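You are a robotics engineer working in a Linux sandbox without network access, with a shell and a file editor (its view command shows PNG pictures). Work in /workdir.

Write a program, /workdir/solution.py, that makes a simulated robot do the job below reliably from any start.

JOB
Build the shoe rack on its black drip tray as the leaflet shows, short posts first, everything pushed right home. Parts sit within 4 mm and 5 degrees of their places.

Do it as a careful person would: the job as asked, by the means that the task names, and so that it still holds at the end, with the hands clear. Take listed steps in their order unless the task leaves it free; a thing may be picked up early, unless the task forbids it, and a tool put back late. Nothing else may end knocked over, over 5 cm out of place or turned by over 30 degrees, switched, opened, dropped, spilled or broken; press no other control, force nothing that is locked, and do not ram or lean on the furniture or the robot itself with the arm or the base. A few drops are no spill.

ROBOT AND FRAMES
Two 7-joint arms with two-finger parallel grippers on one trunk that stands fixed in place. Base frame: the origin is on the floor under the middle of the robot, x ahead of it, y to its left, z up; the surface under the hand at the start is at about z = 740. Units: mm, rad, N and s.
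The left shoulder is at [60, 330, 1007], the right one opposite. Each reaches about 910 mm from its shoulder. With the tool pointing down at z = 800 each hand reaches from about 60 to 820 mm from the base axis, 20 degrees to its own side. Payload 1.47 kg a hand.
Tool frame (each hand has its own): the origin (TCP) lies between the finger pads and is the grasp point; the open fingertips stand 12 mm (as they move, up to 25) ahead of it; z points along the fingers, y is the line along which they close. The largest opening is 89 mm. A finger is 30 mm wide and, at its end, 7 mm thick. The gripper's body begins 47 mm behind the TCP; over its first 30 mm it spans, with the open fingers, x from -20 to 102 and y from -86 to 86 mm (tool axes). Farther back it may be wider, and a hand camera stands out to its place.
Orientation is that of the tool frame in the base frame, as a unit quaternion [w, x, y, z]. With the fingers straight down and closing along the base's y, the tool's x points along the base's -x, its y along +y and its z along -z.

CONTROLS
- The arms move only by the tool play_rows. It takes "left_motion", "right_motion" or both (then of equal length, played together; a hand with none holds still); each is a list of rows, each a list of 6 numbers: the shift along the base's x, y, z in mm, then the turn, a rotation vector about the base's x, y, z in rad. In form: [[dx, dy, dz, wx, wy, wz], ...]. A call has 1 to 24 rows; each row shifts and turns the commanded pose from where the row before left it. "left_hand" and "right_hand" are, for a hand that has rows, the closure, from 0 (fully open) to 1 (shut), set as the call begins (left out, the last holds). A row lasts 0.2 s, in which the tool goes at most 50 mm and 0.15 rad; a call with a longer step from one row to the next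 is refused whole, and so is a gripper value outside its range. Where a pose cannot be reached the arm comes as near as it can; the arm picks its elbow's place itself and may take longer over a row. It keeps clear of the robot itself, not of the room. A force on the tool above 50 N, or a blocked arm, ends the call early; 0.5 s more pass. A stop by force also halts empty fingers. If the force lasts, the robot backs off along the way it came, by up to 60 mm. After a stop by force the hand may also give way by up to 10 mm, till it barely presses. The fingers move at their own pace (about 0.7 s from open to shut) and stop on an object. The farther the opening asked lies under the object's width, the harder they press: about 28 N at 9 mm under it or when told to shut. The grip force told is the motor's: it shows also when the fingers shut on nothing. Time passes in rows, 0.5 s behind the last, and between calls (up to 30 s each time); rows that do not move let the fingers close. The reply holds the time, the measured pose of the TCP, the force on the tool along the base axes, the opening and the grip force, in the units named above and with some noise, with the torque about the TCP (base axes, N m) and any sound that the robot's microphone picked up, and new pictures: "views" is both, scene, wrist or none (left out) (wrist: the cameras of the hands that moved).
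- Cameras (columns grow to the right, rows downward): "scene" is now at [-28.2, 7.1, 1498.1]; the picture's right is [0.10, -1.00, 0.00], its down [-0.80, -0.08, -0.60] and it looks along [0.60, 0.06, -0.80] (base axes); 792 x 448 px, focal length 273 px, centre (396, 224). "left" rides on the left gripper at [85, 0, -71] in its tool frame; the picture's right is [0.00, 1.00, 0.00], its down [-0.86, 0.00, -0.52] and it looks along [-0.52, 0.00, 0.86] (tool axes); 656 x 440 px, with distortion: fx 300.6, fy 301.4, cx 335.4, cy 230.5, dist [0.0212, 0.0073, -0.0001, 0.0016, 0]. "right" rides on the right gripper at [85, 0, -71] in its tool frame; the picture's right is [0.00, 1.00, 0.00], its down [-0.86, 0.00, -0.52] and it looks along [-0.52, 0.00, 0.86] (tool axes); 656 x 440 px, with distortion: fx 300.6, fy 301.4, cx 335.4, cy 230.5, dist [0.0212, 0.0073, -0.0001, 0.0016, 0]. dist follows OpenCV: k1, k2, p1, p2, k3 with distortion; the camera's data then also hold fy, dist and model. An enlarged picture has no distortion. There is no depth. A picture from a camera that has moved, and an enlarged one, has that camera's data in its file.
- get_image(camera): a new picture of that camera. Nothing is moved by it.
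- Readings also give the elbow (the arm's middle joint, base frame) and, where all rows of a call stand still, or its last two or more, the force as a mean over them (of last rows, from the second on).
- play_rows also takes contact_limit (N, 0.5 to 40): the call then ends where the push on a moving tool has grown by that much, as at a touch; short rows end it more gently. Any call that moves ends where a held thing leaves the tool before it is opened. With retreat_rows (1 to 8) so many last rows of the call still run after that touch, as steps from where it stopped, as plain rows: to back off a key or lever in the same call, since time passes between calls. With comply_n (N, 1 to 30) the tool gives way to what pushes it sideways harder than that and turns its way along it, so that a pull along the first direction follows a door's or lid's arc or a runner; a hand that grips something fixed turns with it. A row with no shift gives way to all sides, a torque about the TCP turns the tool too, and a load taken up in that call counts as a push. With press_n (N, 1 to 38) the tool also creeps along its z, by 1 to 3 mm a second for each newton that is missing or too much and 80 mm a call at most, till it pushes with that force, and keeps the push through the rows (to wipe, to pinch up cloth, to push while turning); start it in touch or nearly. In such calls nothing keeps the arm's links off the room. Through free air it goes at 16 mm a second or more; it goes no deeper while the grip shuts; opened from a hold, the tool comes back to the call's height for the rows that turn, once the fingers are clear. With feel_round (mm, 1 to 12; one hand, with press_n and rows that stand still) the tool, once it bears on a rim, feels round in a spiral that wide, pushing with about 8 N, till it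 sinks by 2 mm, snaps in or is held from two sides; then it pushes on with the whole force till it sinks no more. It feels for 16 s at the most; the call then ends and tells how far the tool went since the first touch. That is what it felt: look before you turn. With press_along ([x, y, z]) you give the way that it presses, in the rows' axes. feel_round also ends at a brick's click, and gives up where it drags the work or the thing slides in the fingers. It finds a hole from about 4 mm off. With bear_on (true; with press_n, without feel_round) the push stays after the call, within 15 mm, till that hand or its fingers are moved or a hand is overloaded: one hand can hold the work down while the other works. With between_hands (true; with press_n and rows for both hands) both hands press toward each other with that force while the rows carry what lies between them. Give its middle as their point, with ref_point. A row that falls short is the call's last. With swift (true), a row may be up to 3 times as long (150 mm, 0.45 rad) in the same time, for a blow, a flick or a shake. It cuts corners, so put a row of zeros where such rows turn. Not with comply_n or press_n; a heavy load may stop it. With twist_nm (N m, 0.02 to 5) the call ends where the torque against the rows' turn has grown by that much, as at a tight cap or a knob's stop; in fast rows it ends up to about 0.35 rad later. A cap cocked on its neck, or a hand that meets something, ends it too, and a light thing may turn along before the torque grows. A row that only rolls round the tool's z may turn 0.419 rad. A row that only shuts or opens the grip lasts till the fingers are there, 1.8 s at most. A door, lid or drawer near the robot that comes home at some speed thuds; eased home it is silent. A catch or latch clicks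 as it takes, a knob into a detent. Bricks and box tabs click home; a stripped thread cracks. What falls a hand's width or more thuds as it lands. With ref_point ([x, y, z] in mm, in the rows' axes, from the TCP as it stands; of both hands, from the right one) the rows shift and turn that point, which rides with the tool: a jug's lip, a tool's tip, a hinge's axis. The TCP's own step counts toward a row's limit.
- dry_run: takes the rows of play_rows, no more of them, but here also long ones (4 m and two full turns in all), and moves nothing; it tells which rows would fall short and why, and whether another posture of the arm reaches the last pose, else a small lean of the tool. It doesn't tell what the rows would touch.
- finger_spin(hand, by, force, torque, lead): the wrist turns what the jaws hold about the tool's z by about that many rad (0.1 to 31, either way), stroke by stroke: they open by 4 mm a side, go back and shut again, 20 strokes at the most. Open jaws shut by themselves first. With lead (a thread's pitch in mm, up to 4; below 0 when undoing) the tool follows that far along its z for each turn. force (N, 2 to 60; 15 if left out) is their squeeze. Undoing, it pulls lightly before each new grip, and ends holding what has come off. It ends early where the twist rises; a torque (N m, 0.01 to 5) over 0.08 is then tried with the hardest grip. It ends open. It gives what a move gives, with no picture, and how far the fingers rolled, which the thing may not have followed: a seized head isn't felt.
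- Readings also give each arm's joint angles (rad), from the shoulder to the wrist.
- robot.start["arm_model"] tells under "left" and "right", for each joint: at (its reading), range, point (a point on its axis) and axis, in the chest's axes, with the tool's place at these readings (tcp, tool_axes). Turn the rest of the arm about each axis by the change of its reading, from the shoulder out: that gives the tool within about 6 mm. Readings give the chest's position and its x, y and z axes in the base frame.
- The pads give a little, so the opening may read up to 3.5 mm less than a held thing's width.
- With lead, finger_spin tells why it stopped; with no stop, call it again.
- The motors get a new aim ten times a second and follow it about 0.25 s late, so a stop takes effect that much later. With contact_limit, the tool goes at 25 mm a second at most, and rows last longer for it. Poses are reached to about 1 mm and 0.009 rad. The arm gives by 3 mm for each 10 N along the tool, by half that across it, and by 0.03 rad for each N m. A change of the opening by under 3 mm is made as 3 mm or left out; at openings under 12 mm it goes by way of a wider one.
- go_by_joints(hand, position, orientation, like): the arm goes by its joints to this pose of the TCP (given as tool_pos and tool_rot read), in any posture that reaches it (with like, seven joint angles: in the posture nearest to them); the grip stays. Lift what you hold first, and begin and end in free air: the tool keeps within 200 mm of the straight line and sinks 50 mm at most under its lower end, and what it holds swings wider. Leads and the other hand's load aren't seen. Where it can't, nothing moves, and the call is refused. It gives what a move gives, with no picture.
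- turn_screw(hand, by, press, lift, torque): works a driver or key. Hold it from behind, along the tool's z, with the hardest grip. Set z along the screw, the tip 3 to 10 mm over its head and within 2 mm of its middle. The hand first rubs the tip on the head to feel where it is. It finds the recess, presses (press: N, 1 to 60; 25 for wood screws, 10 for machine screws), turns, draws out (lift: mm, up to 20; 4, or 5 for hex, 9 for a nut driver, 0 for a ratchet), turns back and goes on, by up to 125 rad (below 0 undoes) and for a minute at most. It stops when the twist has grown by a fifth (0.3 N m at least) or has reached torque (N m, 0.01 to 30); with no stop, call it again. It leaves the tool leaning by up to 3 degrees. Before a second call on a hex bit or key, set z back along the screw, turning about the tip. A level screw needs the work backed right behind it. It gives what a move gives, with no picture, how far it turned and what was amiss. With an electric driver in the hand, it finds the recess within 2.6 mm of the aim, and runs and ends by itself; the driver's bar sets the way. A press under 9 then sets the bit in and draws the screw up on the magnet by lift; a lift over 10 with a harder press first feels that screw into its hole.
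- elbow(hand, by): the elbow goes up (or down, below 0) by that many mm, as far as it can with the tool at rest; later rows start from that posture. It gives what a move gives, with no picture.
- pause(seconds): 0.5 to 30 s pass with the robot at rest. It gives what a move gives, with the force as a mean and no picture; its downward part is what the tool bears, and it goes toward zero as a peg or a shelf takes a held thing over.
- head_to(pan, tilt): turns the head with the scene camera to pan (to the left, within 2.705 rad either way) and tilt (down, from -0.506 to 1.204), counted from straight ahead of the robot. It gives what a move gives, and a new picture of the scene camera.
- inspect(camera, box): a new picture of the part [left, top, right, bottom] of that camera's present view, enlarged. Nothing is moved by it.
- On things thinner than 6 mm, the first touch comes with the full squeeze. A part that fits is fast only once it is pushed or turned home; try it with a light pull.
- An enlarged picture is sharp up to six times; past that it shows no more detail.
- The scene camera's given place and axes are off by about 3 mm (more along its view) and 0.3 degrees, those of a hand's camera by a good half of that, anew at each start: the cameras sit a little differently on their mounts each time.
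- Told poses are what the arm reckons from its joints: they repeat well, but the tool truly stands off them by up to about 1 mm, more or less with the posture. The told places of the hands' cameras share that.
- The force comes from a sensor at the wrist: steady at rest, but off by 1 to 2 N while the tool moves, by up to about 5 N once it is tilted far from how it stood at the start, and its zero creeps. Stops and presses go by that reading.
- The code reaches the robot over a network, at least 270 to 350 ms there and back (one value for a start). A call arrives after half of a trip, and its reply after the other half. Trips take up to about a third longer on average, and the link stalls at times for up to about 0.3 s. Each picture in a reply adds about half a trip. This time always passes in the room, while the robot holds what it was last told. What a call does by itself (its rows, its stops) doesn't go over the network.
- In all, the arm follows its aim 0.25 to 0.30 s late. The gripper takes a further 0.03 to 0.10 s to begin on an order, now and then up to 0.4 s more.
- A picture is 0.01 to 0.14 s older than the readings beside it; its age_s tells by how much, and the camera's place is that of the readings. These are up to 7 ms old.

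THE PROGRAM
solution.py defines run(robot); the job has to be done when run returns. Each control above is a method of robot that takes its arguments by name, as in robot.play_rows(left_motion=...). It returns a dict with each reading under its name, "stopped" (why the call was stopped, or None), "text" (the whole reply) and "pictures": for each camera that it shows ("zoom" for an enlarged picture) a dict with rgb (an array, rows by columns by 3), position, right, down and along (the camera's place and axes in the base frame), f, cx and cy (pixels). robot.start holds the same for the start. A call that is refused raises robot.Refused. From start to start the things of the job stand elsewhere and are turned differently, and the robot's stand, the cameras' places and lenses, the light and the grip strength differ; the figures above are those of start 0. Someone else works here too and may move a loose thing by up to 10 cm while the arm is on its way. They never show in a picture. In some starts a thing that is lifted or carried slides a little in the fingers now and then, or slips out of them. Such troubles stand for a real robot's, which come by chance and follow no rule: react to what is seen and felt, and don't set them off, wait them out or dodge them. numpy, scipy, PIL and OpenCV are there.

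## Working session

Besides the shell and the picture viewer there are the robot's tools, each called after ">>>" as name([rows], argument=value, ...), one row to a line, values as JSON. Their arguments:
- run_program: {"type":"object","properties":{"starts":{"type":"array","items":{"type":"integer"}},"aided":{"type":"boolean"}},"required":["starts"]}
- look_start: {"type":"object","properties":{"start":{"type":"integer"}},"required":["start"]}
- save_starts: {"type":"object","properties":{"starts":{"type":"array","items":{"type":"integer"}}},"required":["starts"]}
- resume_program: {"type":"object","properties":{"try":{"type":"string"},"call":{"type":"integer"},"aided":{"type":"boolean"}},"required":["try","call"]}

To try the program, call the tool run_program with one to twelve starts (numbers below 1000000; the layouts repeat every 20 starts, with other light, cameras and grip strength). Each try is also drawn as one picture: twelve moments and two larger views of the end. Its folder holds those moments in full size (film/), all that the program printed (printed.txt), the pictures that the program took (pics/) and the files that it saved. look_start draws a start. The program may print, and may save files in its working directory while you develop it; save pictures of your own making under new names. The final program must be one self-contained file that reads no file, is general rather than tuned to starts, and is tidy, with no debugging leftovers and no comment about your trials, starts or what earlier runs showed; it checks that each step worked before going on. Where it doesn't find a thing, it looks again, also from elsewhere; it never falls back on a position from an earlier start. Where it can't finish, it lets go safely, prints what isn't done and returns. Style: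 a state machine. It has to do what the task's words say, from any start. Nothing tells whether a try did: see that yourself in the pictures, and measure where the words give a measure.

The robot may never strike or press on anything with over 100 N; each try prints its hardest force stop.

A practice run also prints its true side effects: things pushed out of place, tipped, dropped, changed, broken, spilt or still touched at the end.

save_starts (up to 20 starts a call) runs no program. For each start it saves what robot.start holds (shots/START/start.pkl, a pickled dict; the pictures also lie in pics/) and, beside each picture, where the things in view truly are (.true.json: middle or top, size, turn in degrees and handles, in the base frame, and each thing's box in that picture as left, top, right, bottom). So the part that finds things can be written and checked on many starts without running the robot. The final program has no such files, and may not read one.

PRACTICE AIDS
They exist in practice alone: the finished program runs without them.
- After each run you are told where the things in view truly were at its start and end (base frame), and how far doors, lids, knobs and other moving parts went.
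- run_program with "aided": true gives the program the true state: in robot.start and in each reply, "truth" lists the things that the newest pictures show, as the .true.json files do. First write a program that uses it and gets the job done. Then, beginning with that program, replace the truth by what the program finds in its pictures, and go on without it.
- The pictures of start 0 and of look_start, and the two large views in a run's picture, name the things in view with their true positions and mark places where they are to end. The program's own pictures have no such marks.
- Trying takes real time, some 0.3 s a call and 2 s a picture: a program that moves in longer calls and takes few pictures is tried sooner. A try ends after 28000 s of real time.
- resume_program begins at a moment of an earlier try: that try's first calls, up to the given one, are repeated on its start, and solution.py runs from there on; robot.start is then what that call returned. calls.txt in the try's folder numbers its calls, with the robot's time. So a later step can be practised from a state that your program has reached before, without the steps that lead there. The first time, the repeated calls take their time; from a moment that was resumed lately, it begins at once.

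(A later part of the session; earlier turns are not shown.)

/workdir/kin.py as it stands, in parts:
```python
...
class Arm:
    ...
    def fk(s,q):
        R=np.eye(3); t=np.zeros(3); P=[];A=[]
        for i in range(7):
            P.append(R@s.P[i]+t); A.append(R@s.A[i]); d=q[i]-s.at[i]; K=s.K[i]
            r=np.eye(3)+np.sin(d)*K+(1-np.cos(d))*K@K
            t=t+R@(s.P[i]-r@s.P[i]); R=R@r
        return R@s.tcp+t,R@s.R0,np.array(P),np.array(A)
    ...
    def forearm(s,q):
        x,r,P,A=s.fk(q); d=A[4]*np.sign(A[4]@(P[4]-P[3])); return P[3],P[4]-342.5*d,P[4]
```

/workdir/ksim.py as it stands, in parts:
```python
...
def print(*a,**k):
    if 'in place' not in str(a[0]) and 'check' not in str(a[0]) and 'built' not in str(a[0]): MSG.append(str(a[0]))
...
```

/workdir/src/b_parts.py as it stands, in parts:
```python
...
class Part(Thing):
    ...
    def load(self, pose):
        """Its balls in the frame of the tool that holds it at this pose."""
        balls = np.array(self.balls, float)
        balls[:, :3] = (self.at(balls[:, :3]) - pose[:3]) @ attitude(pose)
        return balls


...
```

>>> run_program(starts=[331,203,441,442,444,445,447,450,453,454,457,458], aided=true)

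```text
start 331: the program ran to its end; ended at 1170 s after 650 calls; force stops 0; side effects: none; picture: runs/022_start331/film.png
truly, at the start (base frame, mm): rack drip tray middle [590.0, 40.0, 754.0], turned -88.0 degrees; short post middle [400.0, 95.0, 775.0], turned -85.0 degrees; short post middle [404.0, 50.0, 775.0], turned -85.0 degrees; short post middle [408.0, 6.0, 775.0], turned -85.0 degrees; short post middle [412.0, -38.0, 775.0], turned -85.0 degrees; side rail middle [600.0, 276.0, 762.0], turned -81.0 degrees; side rail middle [591.0, 346.0, 762.0], turned -90.0 degrees; shelf tube middle [580.0, -201.0, 760.0], turned -5.0 degrees; shelf tube middle [577.0, -243.0, 760.0], turned -5.0 degrees; shelf tube middle [573.0, -286.0, 760.0], turned -5.0 degrees; long post middle [384.0, 272.0, 815.0], turned -85.0 degrees; long post middle [388.0, 228.0, 815.0], turned -85.0 degrees; long post middle [392.0, 183.0, 815.0], turned -85.0 degrees; long post middle [396.0, 139.0, 815.0], turned -85.0 degrees; side rail middle [601.0, 449.0, 762.0], turned -82.0 degrees; side rail middle [676.0, 565.0, 762.0], turned -102.0 degrees
truly, at the end (base frame, mm): rack drip tray middle [591.0, 39.0, 754.0], turned -88.0 degrees; short post middle [487.0, 195.0, 779.0], turned -67.0 degrees; short post middle [500.0, -125.0, 779.0], turned -83.0 degrees; side rail middle [598.0, -116.0, 816.0], turned 92.0 degrees; side rail middle [598.0, -116.0, 970.0], turned 93.0 degrees; shelf tube middle [531.0, 36.0, 974.0], turned 92.0 degrees; shelf tube middle [591.0, 39.0, 974.0], turned 92.0 degrees; shelf tube middle [652.0, 41.0, 974.0], turned 92.0 degrees; long post middle [696.0, -117.0, 893.0], turned -142.0 degrees; long post middle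 [500.0, -125.0, 893.0], turned -142.0 degrees; long post middle [487.0, 194.0, 893.0], turned -97.0 degrees; long post middle [683.0, 202.0, 893.0], turned -37.0 degrees; side rail middle [585.0, 194.0, 816.0], turned -88.0 degrees; side rail middle [585.0, 193.0, 970.0], turned -88.0 degrees; shelf tube middle [532.0, 36.0, 820.0], turned 92.0 degrees; shelf tube middle [592.0, 38.0, 820.0], turned 92.0 degrees
The rack is built.
clock 1170.2 calls 650

start 203: the program ran to its end; ended at 1159 s after 659 calls; force stops 0; side effects: none; picture: runs/022_start203/film.png
truly, at the start (base frame, mm): rack drip tray middle [531.0, 7.0, 754.0], turned -87.0 degrees; short post middle [335.0, 149.0, 775.0], turned -95.0 degrees; short post middle [331.0, 105.0, 775.0], turned -95.0 degrees; short post middle [327.0, 60.0, 775.0], turned -95.0 degrees; short post middle [324.0, 16.0, 775.0], turned -95.0 degrees; side rail middle [515.0, 231.0, 762.0], turned -91.0 degrees; side rail middle [552.0, 316.0, 762.0], turned -90.0 degrees; shelf tube middle [462.0, -275.0, 760.0], turned 5.0 degrees; shelf tube middle [466.0, -318.0, 760.0], turned 5.0 degrees; shelf tube middle [470.0, -361.0, 760.0], turned 5.0 degrees; long post middle [349.0, 326.0, 815.0], turned -95.0 degrees; long post middle [345.0, 282.0, 815.0], turned -95.0 degrees; long post middle [342.0, 238.0, 815.0], turned -95.0 degrees; long post middle [338.0, 193.0, 815.0], turned -95.0 degrees; side rail middle [551.0, 417.0, 762.0], turned -91.0 degrees; side rail middle [397.0, 478.0, 762.0], turned 87.0 degrees
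truly, at the end (base frame, mm): rack drip tray middle [531.0, 8.0, 754.0], turned -87.0 degrees; short post middle [424.0, 163.0, 779.0], turned -167.0 degrees; short post middle [441.0, -157.0, 779.0], turned -120.0 degrees; short post middle [620.0, 173.0, 779.0], turned -61.0 degrees; side rail middle [539.0, -147.0, 816.0], turned 93.0 degrees; side rail middle [523.0, 163.0, 970.0], turned -87.0 degrees; shelf tube middle [470.0, 5.0, 974.0], turned 93.0 degrees; shelf tube middle [530.0, 8.0, 974.0], turned 93.0 degrees; shelf tube middle [590.0, 11.0, 974.0], turned 93.0 degrees; long post middle [424.0, 162.0, 893.0], turned -107.0 degrees; long post middle [637.0, -146.0, 893.0], turned -136.0 degrees; long post middle [441.0, -157.0, 893.0], turned -137.0 degrees; long post middle [620.0, 172.0, 893.0], turned -16.0 degrees; side rail middle [523.0, 163.0, 816.0], turned -87.0 degrees; side rail middle [539.0, -147.0, 970.0], turned 93.0 degrees; shelf tube middle [471.0, 5.0, 820.0], turned 93.0 degrees
The rack is built.
clock 1158.9 calls 659

start 441: the program ran to its end; ended at 1180 s after 677 calls; force stops 0; side effects: none; picture: runs/022_start441/film.png
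truly, at the start (base frame, mm): rack drip tray middle [535.0, 3.0, 754.0], turned -96.0 degrees; short post middle [317.0, 125.0, 775.0], turned -86.0 degrees; short post middle [320.0, 80.0, 775.0], turned -86.0 degrees; short post middle [323.0, 36.0, 775.0], turned -86.0 degrees; short post middle [326.0, -8.0, 775.0], turned -86.0 degrees; side rail middle [489.0, 248.0, 762.0], turned -85.0 degrees; side rail middle [482.0, 309.0, 762.0], turned -90.0 degrees; shelf tube middle [458.0, -265.0, 760.0], turned 1.0 degrees; shelf tube middle [459.0, -308.0, 760.0], turned 1.0 degrees; shelf tube middle [459.0, -351.0, 760.0], turned 1.0 degrees; long post middle [305.0, 302.0, 815.0], turned -86.0 degrees; long post middle [308.0, 258.0, 815.0], turned -86.0 degrees; long post middle [311.0, 214.0, 815.0], turned -86.0 degrees; long post middle [314.0, 169.0, 815.0], turned -86.0 degrees; side rail middle [457.0, 392.0, 762.0], turned -92.0 degrees; side rail middle [519.0, 459.0, 762.0], turned 87.0 degrees
truly, at the end (base frame, mm): rack drip tray middle [536.0, 3.0, 754.0], turned -96.0 degrees; short post middle [456.0, 173.0, 779.0], turned -61.0 degrees; short post middle [421.0, -146.0, 779.0], turned -125.0 degrees; short post middle [651.0, 151.0, 779.0], turned -67.0 degrees; side rail middle [520.0, -151.0, 816.0], turned 84.0 degrees; side rail middle [553.0, 157.0, 816.0], turned -96.0 degrees; shelf tube middle [536.0, 2.0, 974.0], turned 84.0 degrees; shelf tube middle [477.0, 9.0, 974.0], turned 84.0 degrees; shelf tube middle [596.0, -4.0, 974.0], turned 84.0 degrees; long post middle [617.0, -166.0, 893.0], turned -152.0 degrees; long post middle [456.0, 173.0, 893.0], turned -93.0 degrees; long post middle [422.0, -146.0, 893.0], turned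 -127.0 degrees; long post middle [651.0, 151.0, 893.0], turned -123.0 degrees; side rail middle [553.0, 157.0, 970.0], turned -96.0 degrees; side rail middle [520.0, -152.0, 970.0], turned 84.0 degrees; shelf tube middle [477.0, 9.0, 820.0], turned 84.0 degrees
The rack is built.
clock 1179.6 calls 677

start 442: the program ran to its end; ended at 1326 s after 705 calls; force stops 0; side effects: none; picture: runs/022_start442/film.png
truly, at the start (base frame, mm): rack drip tray middle [486.0, 169.0, 754.0], turned -95.0 degrees; short post middle [294.0, 212.0, 775.0], turned -94.0 degrees; short post middle [291.0, 167.0, 775.0], turned -94.0 degrees; short post middle [288.0, 123.0, 775.0], turned -94.0 degrees; short post middle [284.0, 79.0, 775.0], turned -94.0 degrees; side rail middle [482.0, 395.0, 762.0], turned -90.0 degrees; side rail middle [645.0, 456.0, 762.0], turned -88.0 degrees; shelf tube middle [481.0, -112.0, 760.0], turned -24.0 degrees; shelf tube middle [463.0, -151.0, 760.0], turned -24.0 degrees; shelf tube middle [446.0, -190.0, 760.0], turned -24.0 degrees; long post middle [307.0, 389.0, 815.0], turned -94.0 degrees; long post middle [303.0, 345.0, 815.0], turned -94.0 degrees; long post middle [300.0, 301.0, 815.0], turned -94.0 degrees; long post middle [297.0, 256.0, 815.0], turned -94.0 degrees; side rail middle [438.0, 515.0, 762.0], turned 90.0 degrees; side rail middle [506.0, 642.0, 762.0], turned -62.0 degrees
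truly, at the end (base frame, mm): rack drip tray middle [486.0, 168.0, 754.0], turned -95.0 degrees; short post middle [403.0, 336.0, 779.0], turned -162.0 degrees; short post middle [374.0, 17.0, 779.0], turned -112.0 degrees; short post middle [570.0, 0.0, 779.0], turned -131.0 degrees; short post middle [598.0, 319.0, 779.0], turned 8.0 degrees; side rail middle [500.0, 323.0, 816.0], turned -95.0 degrees; side rail middle [473.0, 13.0, 816.0], turned 85.0 degrees; shelf tube middle [546.0, 163.0, 820.0], turned 85.0 degrees; shelf tube middle [487.0, 167.0, 820.0], turned 85.0 degrees; shelf tube middle [427.0, 173.0, 820.0], turned 85.0 degrees; long post middle [598.0, 317.0, 893.0], turned -25.0 degrees; long post middle [403.0, 336.0, 893.0], turned -114.0 degrees; long post middle [570.0, 0.0, 893.0], turned -143.0 degrees; long post middle [375.0, 16.0, 893.0], turned -114.0 degrees; side rail middle [473.0, 12.0, 970.0], turned 86.0 degrees; side rail middle [500.0, 321.0, 970.0], turned -96.0 degrees
fetch: the left arm was stopped: stopped in row 12 (left hand): the arm was blocked (forearm on something outside); the commanded pose is now the measured one
The rack is built.
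clock 1325.5 calls 705

start 444: the program ran to its end; ended at 1152 s after 652 calls; force stops 0; side effects: none; picture: runs/022_start444/film.png
truly, at the start (base frame, mm): rack drip tray middle [617.0, 64.0, 754.0], turned -88.0 degrees; short post middle [441.0, 172.0, 775.0], turned -88.0 degrees; short post middle [442.0, 128.0, 775.0], turned -88.0 degrees; short post middle [443.0, 83.0, 775.0], turned -88.0 degrees; short post middle [445.0, 39.0, 775.0], turned -88.0 degrees; side rail middle [608.0, 303.0, 762.0], turned -88.0 degrees; side rail middle [652.0, 369.0, 762.0], turned -88.0 degrees; shelf tube middle [554.0, -215.0, 760.0], turned 7.0 degrees; shelf tube middle [559.0, -257.0, 760.0], turned 7.0 degrees; shelf tube middle [564.0, -300.0, 760.0], turned 7.0 degrees; long post middle [436.0, 350.0, 815.0], turned -88.0 degrees; long post middle [437.0, 306.0, 815.0], turned -88.0 degrees; long post middle [439.0, 261.0, 815.0], turned -88.0 degrees; long post middle [440.0, 217.0, 815.0], turned -88.0 degrees; side rail middle [551.0, 462.0, 762.0], turned -101.0 degrees; side rail middle [682.0, 586.0, 762.0], turned -74.0 degrees
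truly, at the end (base frame, mm): rack drip tray middle [618.0, 64.0, 754.0], turned -89.0 degrees; short post middle [517.0, 222.0, 779.0], turned -42.0 degrees; short post middle [524.0, -98.0, 779.0], turned -101.0 degrees; side rail middle [622.0, -91.0, 816.0], turned 91.0 degrees; side rail middle [615.0, 219.0, 970.0], turned -89.0 degrees; shelf tube middle [678.0, 65.0, 820.0], turned 91.0 degrees; shelf tube middle [559.0, 63.0, 974.0], turned 91.0 degrees; shelf tube middle [619.0, 64.0, 974.0], turned 91.0 degrees; long post middle [524.0, -98.0, 893.0], turned -87.0 degrees; long post middle [517.0, 222.0, 893.0], turned -87.0 degrees; long post middle [720.0, -93.0, 893.0], turned -147.0 degrees; long post middle [713.0, 226.0, 893.0], turned -72.0 degrees; side rail middle [622.0, -91.0, 970.0], turned 91.0 degrees; side rail middle [615.0, 219.0, 816.0], turned -89.0 degrees; shelf tube middle [678.0, 65.0, 974.0], turned 91.0 degrees; shelf tube middle [558.0, 63.0, 820.0], turned 91.0 degrees
The rack is built.
clock 1151.7 calls 652

start 445: the program ran to its end; ended at 1199 s after 654 calls; force stops 0; side effects: none; picture: runs/022_start445/film.png
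truly, at the start (base frame, mm): rack drip tray middle [687.0, 124.0, 754.0], turned -91.0 degrees; short post middle [493.0, 193.0, 775.0], turned -84.0 degrees; short post middle [497.0, 149.0, 775.0], turned -84.0 degrees; short post middle [501.0, 104.0, 775.0], turned -84.0 degrees; short post middle [506.0, 60.0, 775.0], turned -84.0 degrees; side rail middle [682.0, 345.0, 762.0], turned -90.0 degrees; side rail middle [686.0, 418.0, 762.0], turned -88.0 degrees; shelf tube middle [731.0, -110.0, 760.0], turned 5.0 degrees; shelf tube middle [734.0, -153.0, 760.0], turned 5.0 degrees; shelf tube middle [738.0, -196.0, 760.0], turned 5.0 degrees; long post middle [476.0, 370.0, 815.0], turned -84.0 degrees; long post middle [480.0, 326.0, 815.0], turned -84.0 degrees; long post middle [484.0, 281.0, 815.0], turned -84.0 degrees; long post middle [488.0, 237.0, 815.0], turned -84.0 degrees; side rail middle [738.0, 504.0, 762.0], turned -82.0 degrees; side rail middle [739.0, 621.0, 762.0], turned -76.0 degrees
truly, at the end (base frame, mm): rack drip tray middle [687.0, 124.0, 754.0], turned -91.0 degrees; short post middle [591.0, 285.0, 779.0], turned -69.0 degrees; side rail middle [685.0, -31.0, 816.0], turned 90.0 degrees; side rail middle [689.0, 280.0, 970.0], turned -91.0 degrees; shelf tube middle [627.0, 126.0, 974.0], turned 89.0 degrees; shelf tube middle [687.0, 125.0, 974.0], turned 89.0 degrees; shelf tube middle [747.0, 125.0, 974.0], turned 89.0 degrees; long post middle [787.0, 283.0, 893.0], turned -33.0 degrees; long post middle [587.0, -34.0, 893.0], turned -72.0 degrees; long post middle [591.0, 286.0, 893.0], turned -86.0 degrees; side rail middle [685.0, -30.0, 970.0], turned 90.0 degrees; side rail middle [689.0, 280.0, 816.0], turned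 -91.0 degrees; shelf tube middle [627.0, 126.0, 820.0], turned 89.0 degrees; shelf tube middle [687.0, 125.0, 820.0], turned 89.0 degrees; shelf tube middle [747.0, 125.0, 820.0], turned 89.0 degrees
The rack is built.
clock 1198.8 calls 654

start 447: the program ran to its end; ended at 1153 s after 642 calls; force stops 0; side effects: none; picture: runs/022_start447/film.png
truly, at the start (base frame, mm): rack drip tray middle [658.0, 167.0, 754.0], turned -96.0 degrees; short post middle [437.0, 159.0, 775.0], turned -98.0 degrees; short post middle [431.0, 115.0, 775.0], turned -98.0 degrees; short post middle [424.0, 71.0, 775.0], turned -98.0 degrees; short post middle [418.0, 27.0, 775.0], turned -98.0 degrees; side rail middle [625.0, 399.0, 762.0], turned -87.0 degrees; side rail middle [669.0, 462.0, 762.0], turned -89.0 degrees; shelf tube middle [658.0, -115.0, 760.0], turned -6.0 degrees; shelf tube middle [654.0, -158.0, 760.0], turned -6.0 degrees; shelf tube middle [650.0, -200.0, 760.0], turned -6.0 degrees; long post middle [463.0, 335.0, 815.0], turned -98.0 degrees; long post middle [456.0, 291.0, 815.0], turned -98.0 degrees; long post middle [450.0, 247.0, 815.0], turned -98.0 degrees; long post middle [443.0, 203.0, 815.0], turned -98.0 degrees; side rail middle [684.0, 566.0, 762.0], turned -79.0 degrees; side rail middle [502.0, 706.0, 762.0], turned 86.0 degrees
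truly, at the end (base frame, mm): rack drip tray middle [659.0, 168.0, 754.0], turned -96.0 degrees; short post middle [545.0, 19.0, 779.0], turned -74.0 degrees; short post middle [579.0, 337.0, 779.0], turned -44.0 degrees; side rail middle [643.0, 14.0, 816.0], turned 84.0 degrees; side rail middle [676.0, 322.0, 816.0], turned -96.0 degrees; shelf tube middle [719.0, 162.0, 820.0], turned -96.0 degrees; shelf tube middle [600.0, 176.0, 974.0], turned 84.0 degrees; shelf tube middle [719.0, 163.0, 974.0], turned 84.0 degrees; long post middle [774.0, 316.0, 893.0], turned -29.0 degrees; long post middle [580.0, 338.0, 893.0], turned -89.0 degrees; long post middle [545.0, 20.0, 893.0], turned -120.0 degrees; long post middle [740.0, -1.0, 893.0], turned -150.0 degrees; side rail middle [676.0, 323.0, 970.0], turned -96.0 degrees; side rail middle [643.0, 15.0, 970.0], turned 84.0 degrees; shelf tube middle [660.0, 168.0, 974.0], turned 84.0 degrees; shelf tube middle [600.0, 175.0, 820.0], turned 84.0 degrees
The rack is built.
clock 1153.0 calls 642

start 450: the program ran to its end; ended at 2171 s after 1199 calls; force stops 0; side effects: none; picture: runs/022_start450/film.png
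truly, at the start (base frame, mm): rack drip tray middle [675.0, 4.0, 754.0], turned -89.0 degrees; short post middle [443.0, 54.0, 775.0], turned -85.0 degrees; short post middle [447.0, 10.0, 775.0], turned -85.0 degrees; short post middle [451.0, -34.0, 775.0], turned -85.0 degrees; short post middle [455.0, -79.0, 775.0], turned -85.0 degrees; side rail middle [610.0, 227.0, 762.0], turned -92.0 degrees; side rail middle [637.0, 293.0, 762.0], turned -89.0 degrees; shelf tube middle [504.0, -268.0, 760.0], turned 14.0 degrees; shelf tube middle [515.0, -309.0, 760.0], turned 14.0 degrees; shelf tube middle [526.0, -351.0, 760.0], turned 14.0 degrees; long post middle [428.0, 232.0, 815.0], turned -85.0 degrees; long post middle [432.0, 187.0, 815.0], turned -85.0 degrees; long post middle [436.0, 143.0, 815.0], turned -85.0 degrees; long post middle [440.0, 99.0, 815.0], turned -85.0 degrees; side rail middle [735.0, 382.0, 762.0], turned -95.0 degrees; side rail middle [519.0, 481.0, 762.0], turned -88.0 degrees
truly, at the end (base frame, mm): rack drip tray middle [676.0, 1.0, 754.0], turned -90.0 degrees; short post middle [579.0, -159.0, 779.0], turned -103.0 degrees; short post middle [577.0, 160.0, 779.0], turned -85.0 degrees; side rail middle [677.0, -154.0, 816.0], turned 90.0 degrees; side rail middle [637.0, 293.0, 762.0], turned -89.0 degrees; shelf tube middle [504.0, -266.0, 760.0], turned 14.0 degrees; shelf tube middle [515.0, -308.0, 760.0], turned 14.0 degrees; shelf tube middle [525.0, -350.0, 760.0], turned 14.0 degrees; long post middle [774.0, 161.0, 893.0], turned -40.0 degrees; long post middle [578.0, 159.0, 893.0], turned -86.0 degrees; long post middle [579.0, -159.0, 893.0], turned -130.0 degrees; long post middle [775.0, -157.0, 893.0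], turned -130.0 degrees; side rail middle [676.0, 156.0, 816.0], turned -90.0 degrees; side rail middle [472.0, 439.0, 757.0], turned 98.0 degrees; shelf tube middle [616.0, 1.0, 820.0], turned 90.0 degrees; shelf tube middle [677.0, 1.0, 820.0], turned 90.0 degrees
aim: the part slipped out of the fingers
fetch: nothing is to be seen where expected at [377. 420. 784.]
fetch: nothing is to be seen where expected at [377. 420. 784.]
fetch: nothing is to be seen where expected at [377. 420. 784.]
fetch: nothing is to be seen where expected at [377. 420. 784.]
fetch: nothing is to be seen where expected at [377. 420. 784.]
fetch: nothing is to be seen where expected at [377. 420. 784.]
fetch: nothing is to be seen where expected at [377. 420. 784.]
fetch: nothing is to be seen where expected at [377. 420. 784.]
fetch: nothing is to be seen where expected at [377. 420. 784.]
fetch: nothing is to be seen where expected at [ 683. -226.  760.]
fetch: nothing is to be seen where expected at [377. 420. 784.]
fetch: nothing is to be seen where expected at [377. 420. 784.]
fetch: nothing is to be seen where expected at [377. 420. 784.]
Not done: upper right rail, upper left rail, upper far tube, upper middle tube, upper near tube, top tier upright
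clock 2171.1 calls 1198

start 453: the program ran to its end; ended at 1123 s after 647 calls; force stops 0; side effects: none; picture: runs/022_start453/film.png
truly, at the start (base frame, mm): rack drip tray middle [530.0, 42.0, 754.0], turned -88.0 degrees; short post middle [349.0, 101.0, 775.0], turned -86.0 degrees; short post middle [352.0, 56.0, 775.0], turned -86.0 degrees; short post middle [355.0, 12.0, 775.0], turned -86.0 degrees; short post middle [357.0, -33.0, 775.0], turned -86.0 degrees; side rail middle [535.0, 333.0, 762.0], turned -78.0 degrees; side rail middle [566.0, 433.0, 762.0], turned 92.0 degrees; shelf tube middle [555.0, -215.0, 760.0], turned 12.0 degrees; shelf tube middle [564.0, -257.0, 760.0], turned 12.0 degrees; shelf tube middle [574.0, -299.0, 760.0], turned 12.0 degrees; long post middle [337.0, 278.0, 815.0], turned -86.0 degrees; long post middle [340.0, 234.0, 815.0], turned -86.0 degrees; long post middle [343.0, 189.0, 815.0], turned -86.0 degrees; long post middle [346.0, 145.0, 815.0], turned -86.0 degrees; side rail middle [550.0, 574.0, 762.0], turned 105.0 degrees; side rail middle [489.0, 494.0, 762.0], turned -90.0 degrees
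truly, at the end (base frame, mm): rack drip tray middle [531.0, 41.0, 754.0], turned -88.0 degrees; short post middle [429.0, 198.0, 779.0], turned -21.0 degrees; short post middle [438.0, -122.0, 779.0], turned -103.0 degrees; short post middle [625.0, 204.0, 779.0], turned -55.0 degrees; side rail middle [527.0, 196.0, 970.0], turned -88.0 degrees; side rail middle [536.0, -115.0, 970.0], turned 92.0 degrees; shelf tube middle [591.0, 42.0, 820.0], turned 92.0 degrees; shelf tube middle [532.0, 40.0, 820.0], turned 92.0 degrees; shelf tube middle [472.0, 38.0, 820.0], turned 92.0 degrees; long post middle [634.0, -116.0, 893.0], turned -138.0 degrees; long post middle [429.0, 198.0, 893.0], turned -100.0 degrees; long post middle [438.0, -122.0, 893.0], turned -123.0 degrees; long post middle [625.0, 203.0, 893.0], turned -24.0 degrees; side rail middle [536.0, -114.0, 816.0], turned 92.0 degrees; side rail middle [527.0, 196.0, 816.0], turned -88.0 degrees; shelf tube middle [592.0, 43.0, 974.0], turned 92.0 degrees
The rack is built.
clock 1122.6 calls 647

start 454: the program ran to its end; ended at 1233 s after 689 calls; force stops 0; side effects: none; picture: runs/022_start454/film.png
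truly, at the start (base frame, mm): rack drip tray middle [551.0, 53.0, 754.0], turned -92.0 degrees; short post middle [346.0, 23.0, 775.0], turned -96.0 degrees; short post middle [342.0, -22.0, 775.0], turned -96.0 degrees; short post middle [337.0, -66.0, 775.0], turned -96.0 degrees; short post middle [333.0, -110.0, 775.0], turned -96.0 degrees; side rail middle [575.0, 291.0, 762.0], turned -95.0 degrees; side rail middle [518.0, 362.0, 762.0], turned -92.0 degrees; shelf tube middle [503.0, -201.0, 760.0], turned 10.0 degrees; shelf tube middle [510.0, -244.0, 760.0], turned 10.0 degrees; shelf tube middle [518.0, -286.0, 760.0], turned 10.0 degrees; long post middle [364.0, 200.0, 815.0], turned -96.0 degrees; long post middle [359.0, 155.0, 815.0], turned -96.0 degrees; long post middle [355.0, 111.0, 815.0], turned -96.0 degrees; long post middle [350.0, 67.0, 815.0], turned -96.0 degrees; side rail middle [493.0, 432.0, 762.0], turned -94.0 degrees; side rail middle [594.0, 553.0, 762.0], turned -116.0 degrees
truly, at the end (base frame, mm): rack drip tray middle [552.0, 52.0, 754.0], turned -92.0 degrees; short post middle [644.0, -112.0, 779.0], turned -126.0 degrees; short post middle [448.0, -105.0, 779.0], turned -80.0 degrees; side rail middle [558.0, 206.0, 816.0], turned -92.0 degrees; side rail middle [547.0, -104.0, 970.0], turned 88.0 degrees; shelf tube middle [493.0, 52.0, 974.0], turned 88.0 degrees; shelf tube middle [552.0, 50.0, 974.0], turned 88.0 degrees; shelf tube middle [612.0, 49.0, 974.0], turned 88.0 degrees; long post middle [644.0, -112.0, 893.0], turned -143.0 degrees; long post middle [448.0, -105.0, 893.0], turned -128.0 degrees; long post middle [461.0, 215.0, 893.0], turned -53.0 degrees; long post middle [656.0, 207.0, 893.0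], turned -38.0 degrees; side rail middle [547.0, -104.0, 816.0], turned 88.0 degrees; side rail middle [558.0, 206.0, 970.0], turned -92.0 degrees; shelf tube middle [492.0, 53.0, 820.0], turned 88.0 degrees; shelf tube middle [553.0, 51.0, 820.0], turned 88.0 degrees
fetch: nothing is to be seen where expected at [683. 514. 784.]
The rack is built.
clock 1232.5 calls 689

start 457: the program ran to its end; ended at 1660 s after 936 calls; force stops 0; side effects: none; picture: runs/022_start457/film.png
truly, at the start (base frame, mm): rack drip tray middle [499.0, 63.0, 754.0], turned -83.0 degrees; short post middle [275.0, 124.0, 775.0], turned -89.0 degrees; short post middle [275.0, 79.0, 775.0], turned -89.0 degrees; short post middle [276.0, 35.0, 775.0], turned -89.0 degrees; short post middle [277.0, -10.0, 775.0], turned -89.0 degrees; side rail middle [487.0, 304.0, 762.0], turned -90.0 degrees; side rail middle [303.0, 508.0, 762.0], turned 25.0 degrees; shelf tube middle [474.0, -222.0, 760.0], turned -17.0 degrees; shelf tube middle [461.0, -263.0, 760.0], turned -17.0 degrees; shelf tube middle [448.0, -304.0, 760.0], turned -17.0 degrees; long post middle [272.0, 302.0, 815.0], turned -89.0 degrees; long post middle [273.0, 257.0, 815.0], turned -89.0 degrees; long post middle [274.0, 213.0, 815.0], turned -89.0 degrees; long post middle [274.0, 168.0, 815.0], turned -89.0 degrees; side rail middle [510.0, 420.0, 762.0], turned -67.0 degrees; side rail middle [637.0, 547.0, 762.0], turned 71.0 degrees
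truly, at the end (base frame, mm): rack drip tray middle [498.0, 63.0, 754.0], turned -83.0 degrees; short post middle [382.0, 210.0, 779.0], turned -158.0 degrees; short post middle [614.0, -85.0, 779.0], turned -130.0 degrees; short post middle [419.0, -108.0, 779.0], turned -112.0 degrees; short post middle [577.0, 233.0, 779.0], turned -37.0 degrees; side rail middle [480.0, 217.0, 816.0], turned -83.0 degrees; side rail middle [516.0, -92.0, 816.0], turned 97.0 degrees; shelf tube middle [498.0, 63.0, 820.0], turned -83.0 degrees; shelf tube middle [461.0, -263.0, 760.0], turned -17.0 degrees; shelf tube middle [449.0, -304.0, 760.0], turned -17.0 degrees; long post middle [614.0, -84.0, 893.0], turned -143.0 degrees; long post middle [419.0, -107.0, 893.0], turned -127.0 degrees; long post middle [382.0, 210.0, 893.0], turned -98.0 degrees; long post middle [577.0, 232.0, 893.0], turned -113.0 degrees; side rail middle [516.0, -90.0, 970.0], turned 97.0 degrees; side rail middle [619.0, 503.0, 757.0], turned 64.0 degrees
aim: the part slipped out of the fingers
fetch: nothing is to be seen where expected at [525. 540. 784.]
fetch: nothing is to be seen where expected at [524. 534. 784.]
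fetch: nothing is to be seen where expected at [525. 540. 784.]
fetch: nothing is to be seen where expected at [524. 534. 784.]
fetch: nothing is to be seen where expected at [524. 534. 784.]
fetch: nothing is to be seen where expected at [525. 540. 784.]
fetch: nothing is to be seen where expected at [522. 534. 784.]
fetch: nothing is to be seen where expected at [524. 534. 784.]
fetch: nothing is to be seen where expected at [524. 534. 784.]
fetch: nothing is to be seen where expected at [524. 534. 784.]
fetch: nothing is to be seen where expected at [525. 540. 784.]
fetch: nothing is to be seen where expected at [525. 540. 784.]
fetch: nothing is to be seen where expected at [525. 538. 784.]
Not done: upper left rail, upper far tube, upper middle tube, upper near tube, top tier upright
clock 1659.6 calls 935

start 458: the program ran to its end; ended at 1211 s after 674 calls; force stops 0; side effects: none; picture: runs/022_start458/film.png
truly, at the start (base frame, mm): rack drip tray middle [610.0, 160.0, 754.0], turned -97.0 degrees; short post middle [405.0, 161.0, 775.0], turned -95.0 degrees; short post middle [401.0, 116.0, 775.0], turned -95.0 degrees; short post middle [397.0, 72.0, 775.0], turned -95.0 degrees; short post middle [393.0, 28.0, 775.0], turned -95.0 degrees; side rail middle [584.0, 403.0, 762.0], turned -87.0 degrees; side rail middle [582.0, 459.0, 762.0], turned -90.0 degrees; shelf tube middle [649.0, -119.0, 760.0], turned -3.0 degrees; shelf tube middle [647.0, -162.0, 760.0], turned -3.0 degrees; shelf tube middle [645.0, -205.0, 760.0], turned -3.0 degrees; long post middle [420.0, 338.0, 815.0], turned -95.0 degrees; long post middle [416.0, 294.0, 815.0], turned -95.0 degrees; long post middle [413.0, 249.0, 815.0], turned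 -95.0 degrees; long post middle [409.0, 205.0, 815.0], turned -95.0 degrees; side rail middle [690.0, 554.0, 762.0], turned -98.0 degrees; side rail middle [601.0, 654.0, 762.0], turned 78.0 degrees
truly, at the end (base frame, mm): rack drip tray middle [610.0, 159.0, 754.0], turned -97.0 degrees; short post middle [493.0, 12.0, 779.0], turned -91.0 degrees; short post middle [727.0, 306.0, 779.0], turned -74.0 degrees; short post middle [532.0, 330.0, 779.0], turned -46.0 degrees; side rail middle [629.0, 313.0, 816.0], turned -97.0 degrees; side rail middle [591.0, 4.0, 970.0], turned 84.0 degrees; shelf tube middle [669.0, 152.0, 820.0], turned -97.0 degrees; shelf tube middle [550.0, 165.0, 974.0], turned 83.0 degrees; shelf tube middle [610.0, 158.0, 974.0], turned 83.0 degrees; long post middle [532.0, 329.0, 893.0], turned -58.0 degrees; long post middle [493.0, 11.0, 893.0], turned -101.0 degrees; long post middle [688.0, -11.0, 893.0], turned -132.0 degrees; long post middle [727.0, 305.0, 893.0], turned -42.0 degrees; side rail middle [629.0, 312.0, 970.0], turned -97.0 degrees; side rail middle [591.0, 5.0, 816.0], turned 83.0 degrees; shelf tube middle [670.0, 152.0, 974.0], turned 83.0 degrees
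fetch: nothing is to be seen where expected at [680. 462. 784.]
The rack is built.
clock 1210.5 calls 674
```

```bash
cd /workdir
cat tr.py; grep -n -B12 -A4 "blocked" runs/022_start442/log.txt | cut -c1-260 | head -50; for s in 450 457; do grep -n -B14 -A12 "slipped out" runs/022_start$s/log.txt | cut -c1-220 | head -32; done
```

```text
# tr.py RUN a b [name] : per-call pose, grip and the truth of the nearest such thing
import sys,pickle,numpy as np
T=pickle.load(open(f'runs/{sys.argv[1]}/trace.pkl','rb')); a,b=int(sys.argv[2]),int(sys.argv[3]); name=sys.argv[4] if len(sys.argv)>4 else 'rail'
for t in T:
    if a<=t['n']<=b:
        L=[x for x in t['truth'] or [] if name in x['name']]
        x=min(L,key=lambda x:np.linalg.norm(np.array(x['centre'])-t['pose'][:3])) if L else None
        print(t['n'],t['state'][:5],t['control'][:5],'%.1f'%t['clock'],np.round(t['pose'],1).tolist(),'gap',t['gap'],'g',t['grip'],'F',t['force'],x and (x['centre'],x.get('yaw'),x.get('tilt')))
444-[1134s #610] check
445-    #614 sight [474.3, 13.7, 974.0] off [1.2, 0.2] slant [-0.01, -0.03] h 146 score 0.83 tilt 25 pic 143
446-  >>    check [1.2 0.2 0. ]
447-    #616 sight [502.1, 321.7, 974.0] off [1.0, -0.5] slant [0.01, 0.02] h 162 score 0.83 tilt 30 pic 144
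448-  >>    check [ 1.  -0.5  0. ]
449-  >> upper middle tube: in place
450-  truth ('shelf tube', [-0.0, -0.8, -154.0], 85.0, {'tilt': 11})
451-[1144s #616] plan
452-  move upper near tube left Hold(flip=0, tilt=37, offset=0, sag=0) [396.0, -310.0, 760.0] -24 Spin(turn=0, roll=0) -> [427.3, 173.2, 974.0] Spin(turn=180, roll=0) 0.7
453-[1144s #616] fetch
454-    #622 sight [253.2, -246.8, 760.0] off [-1.2, 0.1] slant [0.0, -0.01] h 363 score 0.84 tilt 30 pic 145
455-    #623 TEXT the left forearm leant on something, up to 51 N hardest press of base, trunk or arm so far: 51 N stops so far: 1 [0.778, 1.265, 0.742, 0.813, -1.396, 0.918, 1.223]
456:    #623 play_rows {} -> z 831.4 xy [507.4, -356.2] F [-1.1, 0.5, 0.3] T [-0.02, -0.11, 0.0] gap 88.8 stop=stopped in row 12 (left hand): the arm was blocked (forearm on something outside); the commanded pose is now the measured one rows 12
457:  TROUBLE the left arm was stopped: stopped in row 12 (left hand): the arm was blocked (forearm on something outside); the commanded pose is now the measured one
458:  >> fetch: the left arm was stopped: stopped in row 12 (left hand): the arm was blocked (forearm on something outside); the commanded pose is now the measured one
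459-[1166s #623] survey
460-    #624 TEXT left hand out of reach, approached as far as the arm can: row 6 (row 6: the arm is stretched; short by 20.0 mm and 0.0 rad) hardest press of base, trunk or arm so far: 51 N stops so far: 1 [0.949, 1.189, 0.782, 0.398, -1.211, 1.203, 0.888]
461-    #625 TEXT hardest press of base, trunk or arm so far: 51 N stops so far: 1 [0.963, 1.203, 0.782, 0.365, -1.213, 1.21, 0.874]
462-    #625 elbow -3: [195.9, 75.9, 1081.9] -> [193.1, 72.9, 1078.0] moved [0.2, 0.0, -0.5, 0.0, 0.1, 0.1] 1.4s
133-[357s #193] seat
134-  set_down at [501.8, 370.6, 779.0, 390.0, 25.0, 0.0] shift [0.0, 0.0] yaw 0.0 pinch 0.0
135-    #195 play_rows {'contact_limit': 2.5} -> z 779.2 xy [502.2, 370.8] F [-0.8, 0.7, 0.6] T [-0.11, 0.02, -0.07] gap 26.1 stop=stopped in row 3 (left hand): the force on the tool changed by as much as was asked; the 
136-  height 0.2 pose off [0.4, 0.2, 0.2, -0.3, 0.1, 0.0]
137-    #196 play_rows {'press_n': 14} -> z 779.2 xy [503.1, 370.3] F [-3.6, 1.7, 14.7] T [-0.02, -0.08, 0.03] gap 26.1 stop=None rows 3
138-[365s #197] plan
139-  move lower right rail left Hold(flip=0, tilt=37, offset=0, sag=0) [500.0, 380.0, 762.0] 210 Spin(turn=0, roll=0) -> [684.9, -153.3, 816.0] Spin(turn=0, roll=0) 2.6
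140-[365s #197] fetch
141-    #202 elbow 98: [-6.9, 571.1, 1168.0] -> [-54.9, 432.0, 1262.2] moved [-0.2, 0.0, 0.1, 0.0, -0.2, 0.2] 1.9s
142-    #204 sight [587.0, 429.1, 784.0] off [2.1, 0.1] slant [-0.03, -0.03] h 134 score 0.77 tilt 30 pic 55
143-    #206 sight [416.6, 332.0, 784.0] off [1.5, 1.0] slant [-0.03, -0.02] h 135 score 0.78 tilt 30 pic 56
144-    #210 play_rows {'contact_limit': 6} -> z 779.3 xy [510.9, 375.1] F [-0.3, -0.2, 0.6] T [0.05, -0.07, 0.0] gap 32.7 stop=None rows 5
145-  part was [501.8, 380.6, 762.0] 209.7 gap 26.1
146-[392s #212] aim
147:  TROUBLE the part slipped out of the fingers
148:  >> aim: the part slipped out of the fingers
149-[392s #212] survey
150-  tray [679.3, 6.6, 740.0] 2.0 holder [446.0, 76.0, 740.0] -86.0 edge 629.0
151-   side rail [640.0, 298.0, 762.0] 180.0 0.86
152-   side rail [612.0, 232.0, 762.0] 177.0 0.85
153-   side rail [738.0, 386.0, 762.0] 174.0 0.81
154-   side rail [474.0, 430.0, 762.0] 6.0 0.57
155-   shelf tube [546.0, -436.0, 760.0] 13.5 0.68
156-   shelf tube [556.0, -478.0, 760.0] 13.5 0.66
157-   shelf tube [532.0, -262.0, 760.0] 13.5 0.6
158-   shelf tube [532.0, -306.0, 760.0] 13.5 0.6
159-   shelf tube [536.0, -394.0, 760.0] 13.5 0.56
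160-   shelf tube [534.0, -350.0, 760.0] 13.5 0.53
116-[304s #170] check
117-    #175 sight [381.7, 210.4, 814.0] off [-0.5, -0.2] slant [-0.14, -0.04] h 159 score 0.89 tilt 30 pic 51
118-    #177 sight [381.8, 210.2, 814.0] off [-0.5, -0.4] slant [0.22, 0.01] h 154 score 0.87 tilt 22 pic 52
119-  >>    check [-0.5 -0.3 -0.1]
120-  >> near left short post: in place
121-  truth ('short post', [-0.3, -0.6, 0.0], -158.0, {'tilt': 0})
122-[314s #177] plan
123-  move lower right rail left Hold(flip=0, tilt=25, offset=0, sag=0) [636.0, 540.0, 762.0] 342 Spin(turn=0, roll=0) -> [513.2, -97.4, 816.0] Spin(turn=0, roll=0) 0.3
124-[314s #177] fetch
125-    #181 sight [542.6, 574.6, 784.0] off [-0.2, 4.3] slant [0.02, -0.01] h 134 score 0.78 tilt 30 pic 53
126-    #183 sight [728.3, 513.0, 784.0] off [-0.9, 3.3] slant [0.03, -0.0] h 134 score 0.76 tilt 30 pic 54
127-    #187 play_rows {'contact_limit': 6} -> z 779.2 xy [634.6, 553.8] F [0.2, 0.2, -0.3] T [-0.01, 0.03, 0.03] gap 33.2 stop=None rows 5
128-  part was [635.4, 543.8, 762.0] 341.7 gap 26.0
129-[337s #189] aim
130:  TROUBLE the part slipped out of the fingers
131:  >> aim: the part slipped out of the fingers
132-[337s #189] survey
133-  tray [496.5, 61.7, 740.0] 6.0 holder [278.0, 146.0, 740.0] -90.0 edge 677.0
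134-   side rail [508.0, 426.0, 762.0] 204.0 0.87
135-   side rail [486.0, 312.0, 762.0] 180.0 0.87
136-   side rail [298.0, 508.0, 762.0] 294.0 0.83
137-   side rail [612.0, 496.0, 762.0] 333.0 0.63
138-   shelf tube [408.0, -428.0, 760.0] -18.0 0.7
139-   shelf tube [420.0, -386.0, 760.0] -18.0 0.68
140-   shelf tube [462.0, -264.0, 760.0] -18.0 0.67
141-   shelf tube [472.0, -222.0, 760.0] -18.0 0.67
142-   shelf tube [434.0, -346.0, 760.0] -18.0 0.58
143-   shelf tube [446.0, -304.0, 760.0] -18.0 0.57
```

```bash
cd /workdir && python3 tr.py 022_start450 209 214 | cut -c1-220; python3 tr.py 022_start457 186 191 | cut -c1-220; python3 tr.py 022_start442 616 626 tube | cut -c1-200; python3 - <<'EOF'
import pickle
for r,n in(('022_start450',212),('022_start457',189)):
    T=pickle.load(open(f'runs/{r}/trace.pkl','rb'))
    for t in T:
        if n-1<=t['n']<=n+30:
            L=[x for x in t['truth'] or [] if 'rail' in x['name'] and (x['centre'][2]!=762)]
            if L: print(r,t['n'],L[0]); break
EOF
grep -c . runs/022_start457/calls.txt; sed -n 186,192p runs/022_start457/calls.txt | cut -c1-400
```

```text
209 fetch play_ 387.4 [509.8, 375.1, 822.5, -150.4, 37.0, 0.4] gap 32.7 g 0.0 F [0.0, -0.5, 0.6] ([503.0, 375.0, 762.0], -60.0, 0)
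210 fetch play_ 390.1 [510.9, 375.1, 779.3, -150.4, 36.9, 0.4] gap 32.7 g 0.0 F [-0.3, -0.2, 0.6] ([503.0, 375.0, 762.0], -60.0, 0)
211 fetch play_ 391.4 [510.9, 375.1, 779.5, -150.5, 36.9, 0.3] gap 26.1 g 27.6 F [-0.4, -0.1, 0.9] ([503.0, 376.0, 762.0], -60.0, 0)
212 fetch play_ 392.5 [509.5, 375.4, 797.8, -150.3, 36.9, 0.3] gap 26.1 g 28.2 F [0.0, 0.0, 0.1] ([502.0, 376.0, 781.0], -60.0, 0)
213 surve play_ 396.2 [510.3, 375.5, 871.0, -150.2, 37.0, 0.3] gap 88.8 g 0.0 F [-0.1, -0.2, 0.5] ([472.0, 439.0, 757.0], 98.0, 90)
214 surve play_ 402.0 [419.1, 467.1, 1079.0, -24.5, 14.5, -0.2] gap 88.8 g 0.0 F [-0.2, 0.1, 0.2] ([472.0, 439.0, 757.0], 98.0, 90)
186 fetch play_ 332.0 [634.4, 552.7, 822.1, -18.3, 25.0, -0.1] gap 33.2 g 0.1 F [0.0, 0.2, -0.4] ([637.0, 547.0, 762.0], 71.0, 0)
187 fetch play_ 334.6 [634.6, 553.8, 779.2, -18.3, 25.0, -0.2] gap 33.2 g 0.1 F [0.2, 0.2, -0.3] ([637.0, 547.0, 762.0], 71.0, 0)
188 fetch play_ 335.8 [634.5, 553.8, 779.4, -18.3, 24.9, -0.1] gap 26.0 g 27.8 F [0.0, 0.1, 0.1] ([638.0, 548.0, 762.0], 71.0, 0)
189 fetch play_ 336.8 [635.1, 553.7, 797.3, -18.4, 24.9, -0.2] gap 26.0 g 27.7 F [0.4, -0.1, -1.2] ([638.0, 548.0, 780.0], 71.0, 0)
190 surve play_ 340.5 [635.3, 553.0, 867.3, -18.3, 25.0, -0.1] gap 88.8 g 0.1 F [-0.3, 0.2, -0.3] ([619.0, 503.0, 757.0], 64.0, 90)
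191 surve play_ 343.6 [399.2, 479.8, 1120.1, 0.1, 10.0, -0.1] gap 88.8 g 0.1 F [0.4, 0.1, 0.0] ([303.0, 508.0, 762.0], 25.0, 0)
616 check inspe 1143.8 [499.2, 287.3, 1031.1, 84.9, 29.5, 0.3] gap 88.8 g None F None ([487.0, 167.0, 820.0], 85.0, 11)
617 fetch play_ 1150.4 [434.2, -458.3, 1114.3, 5.1, 11.5, -0.0] gap 88.8 g 0.1 F [-0.3, 0.2, -0.1] ([487.0, 167.0, 820.0], 85.0, 11)
618 fetch play_ 1151.7 [399.9, -480.1, 1120.2, -0.0, 10.4, -0.2] gap 88.8 g 0.1 F [-0.4, 0.0, -0.3] ([487.0, 167.0, 820.0], 85.0, 11)
619 fetch go_by 1153.9 [400.5, -480.4, 1119.5, -0.1, 10.0, -0.2] gap 88.8 g 0.1 F [-0.3, 0.2, -0.2] ([487.0, 167.0, 820.0], 85.0, 11)
620 fetch play_ 1160.0 [258.1, -203.3, 1018.3, -67.3, 29.4, 0.1] gap 88.8 g 0.1 F [-0.6, 0.7, 0.5] ([427.0, 173.0, 820.0], 85.0, 11)
621 fetch play_ 1161.2 [241.2, -214.4, 1018.5, -69.0, 30.1, -0.1] gap 88.8 g 0.0 F [-0.9, 0.3, 0.5] ([427.0, 173.0, 820.0], 85.0, 11)
622 fetch inspe 1161.2 [241.2, -214.4, 1018.5, -69.0, 30.1, -0.1] gap 88.8 g None F None ([427.0, 173.0, 820.0], 85.0, 11)
623 fetch play_ 1166.5 [507.4, -356.2, 831.4, -23.7, 38.2, -0.5] gap 88.8 g 0.0 F [-1.1, 0.5, 0.3] ([546.0, 163.0, 820.0], 85.0, 11)
624 surve play_ 1168.6 [507.1, -355.5, 1007.4, -23.8, 38.2, -0.7] gap 88.8 g 0.1 F [-1.0, 0.3, 0.1] ([546.0, 163.0, 820.0], 85.0, 11)
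625 surve elbow 1170.0 [507.3, -355.5, 1006.9, -23.8, 38.3, -0.6] gap 88.8 g 0.0 F [-0.9, 0.6, 0.4] ([546.0, 163.0, 820.0], 85.0, 11)
626 surve play_ 1176.5 [487.0, 420.9, 1078.1, -3.6, 14.0, 0.1] gap 88.8 g 0.1 F [-0.8, 0.5, 0.4] ([487.0, 167.0, 820.0], 85.0, 11)
022_start450 212 {'name': 'side rail', 'centre': [502.0, 376.0, 781.0], 'size': [35.0, 221.0, 44.0], 'yaw': -60.0, 'tilt': 0, 'foot_top_z': [759.0, 803.0]}
022_start457 189 {'name': 'side rail', 'centre': [638.0, 548.0, 780.0], 'size': [35.0, 221.0, 44.0], 'yaw': 71.0, 'tilt': 0, 'foot_top_z': [758.0, 802.0]}
936
186 332.0 s play_rows
187 334.6 s play_rows
188 335.8 s play_rows
189 336.8 s play_rows
190 338.5 s play_rows
191 340.5 s play_rows
192 343.6 s play_rows
```

```bash
cd /workdir && cat kin.py | head -50; python3 - <<'EOF'
import pickle,numpy as np,json,glob
from kin import Arm
st=pickle.load(open('shots/2/start.pkl','rb')); a=Arm(st,'left')
T=pickle.load(open('runs/022_start442/trace.pkl','rb'))
for t in T:
    if t['n'] in(621,623,624):
        x,R,P,A=a.fk(np.array(t['joints'])); print(t['n'],np.round(t['pose']),np.round(P).tolist(),t['elbow'],[np.round(p).tolist() for p in a.forearm(np.array(t['joints']))])
print([ (x['name'],x['centre']) for x in [t for t in T if t['n']==623][0]['truth']])
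EOF
ls runs/022_start442/film; grep -n "hardest" runs/022_start442/printed.txt | head -3; sed -n 462,480p runs/022_start442/log.txt | cut -c1-200 | grep -v hardest
```

```text
import pickle,numpy as np
from scipy.spatial.transform import Rotation as Ro
class Arm:
    def __init__(s,start,name):
        m=start['arm_model'][name]; s.at=np.array(m['at']); s.rng=np.array(m['range']); c=np.array(start['chest position'])
        s.P=np.array(m['point'])+c; s.A=np.array(m['axis']); s.A/=np.linalg.norm(s.A,axis=1,keepdims=True); s.tcp=np.array(m['tcp'])+c
        s.R0=Ro.from_matrix(np.array(m['tool_axes']).T).as_matrix()
        s.K=[np.array([[0,-a[2],a[1]],[a[2],0,-a[0]],[-a[1],a[0],0]]) for a in s.A]
    def fk(s,q):
        R=np.eye(3); t=np.zeros(3); P=[];A=[]
        for i in range(7):
            P.append(R@s.P[i]+t); A.append(R@s.A[i]); d=q[i]-s.at[i]; K=s.K[i]
            r=np.eye(3)+np.sin(d)*K+(1-np.cos(d))*K@K
            t=t+R@(s.P[i]-r@s.P[i]); R=R@r
        return R@s.tcp+t,R@s.R0,np.array(P),np.array(A)
    def ik(s,q,p,R,n=30,W=np.ones(7),lim=True):
        q=np.array(q,float)
        for _ in range(n):
            x,r,P,A=s.fk(q); E=R@r.T
            w=np.array([E[2,1]-E[1,2],E[0,2]-E[2,0],E[1,0]-E[0,1]])/2
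            if np.trace(E)<2: w=Ro.from_matrix(E).as_rotvec()
            e=np.r_[(p-x)/300,w]
            if np.abs(e).max()<3e-4: break
            J=np.vstack([np.cross(A,x-P).T/300,A.T])*W
            dq=W*(J.T@np.linalg.solve(J@J.T+1e-4*np.eye(6),e)); q+=dq/max(1,np.abs(dq).max()/0.1)
            if lim: q=np.clip(q,s.rng[:,0],s.rng[:,1])
        return q,np.linalg.norm(p-x)
    def forearm(s,q):
        x,r,P,A=s.fk(q); d=A[4]*np.sign(A[4]@(P[4]-P[3])); return P[3],P[4]-342.5*d,P[4]
621 [ 241. -214. 1018.  -69.   30.   -0.] [[60.0, 330.0, 1007.0], [60.0, 330.0, 1007.0], [228.0, 366.0, 1245.0], [234.0, 314.0, 1248.0], [226.0, -34.0, 1203.0], [226.0, -34.0, 1203.0], [215.0, -144.0, 1148.0]] [234.1, 313.8, 1248.1] [[234.0, 314.0, 1248.0], [278.0, 288.0, 1307.0], [226.0, -34.0, 1203.0]]
623 [ 507. -356.  831.  -24.   38.   -0.] [[60.0, 330.0, 1007.0], [60.0, 330.0, 1007.0], [259.0, 134.0, 1095.0], [242.0, 100.0, 1058.0], [379.0, -219.0, 1009.0], [379.0, -219.0, 1009.0], [423.0, -318.0, 949.0]] [242.1, 99.8, 1058.1] [[242.0, 100.0, 1058.0], [298.0, 97.0, 1113.0], [379.0, -219.0, 1009.0]]
624 [ 5.070e+02 -3.560e+02  1.007e+03 -2.400e+01  3.800e+01 -1.000e+00] [[60.0, 330.0, 1007.0], [60.0, 330.0, 1007.0], [218.0, 109.0, 1116.0], [196.0, 76.0, 1082.0], [358.0, -223.0, 1170.0], [358.0, -223.0, 1170.0], [423.0, -317.0, 1124.0]] [195.9, 75.9, 1081.9] [[196.0, 76.0, 1082.0], [243.0, 98.0, 1140.0], [358.0, -223.0, 1170.0]]
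[('rack drip tray', [486.0, 168.0, 754.0]), ('short post', [403.0, 336.0, 779.0]), ('short post', [374.0, 17.0, 779.0]), ('short post', [570.0, 0.0, 779.0]), ('short post', [598.0, 319.0, 779.0]), ('side rail', [500.0, 323.0, 816.0]), ('side rail', [472.0, 13.0, 816.0]), ('shelf tube', [546.0, 163.0, 820.0]), ('shelf tube', [487.0, 167.0, 820.0]), ('shelf tube', [427.0, 173.0, 820.0]), ('long post', [598.0, 318.0, 893.0]), ('long post', [403.0, 336.0, 893.0]), ('long post', [570.0, 0.0, 893.0]), ('long post', [374.0, 15.0, 893.0]), ('side rail', [472.0, 12.0, 970.0]), ('side rail', [500.0, 321.0, 970.0])]
00_0s.png
01_44s.png
02_93s.png
03_158s.png
04_225s.png
05_315s.png
06_446s.png
07_621s.png
08_810s.png
09_1000s.png
10_1169s.png
11_1326s.png
    #625 elbow -3: [195.9, 75.9, 1081.9] -> [193.1, 72.9, 1078.0] moved [0.2, 0.0, -0.5, 0.0, 0.1, 0.1] 1.4s
  tray [487.0, 167.8, 740.0] -5.173185379715005 holder [296.0, 232.0, 740.0] 86.0 edge 773.0
   shelf tube [394.0, -310.0, 760.0] -24.0 0.62
   leaflet [704.0, 38.0, 740.0] 4.0 0.52
```

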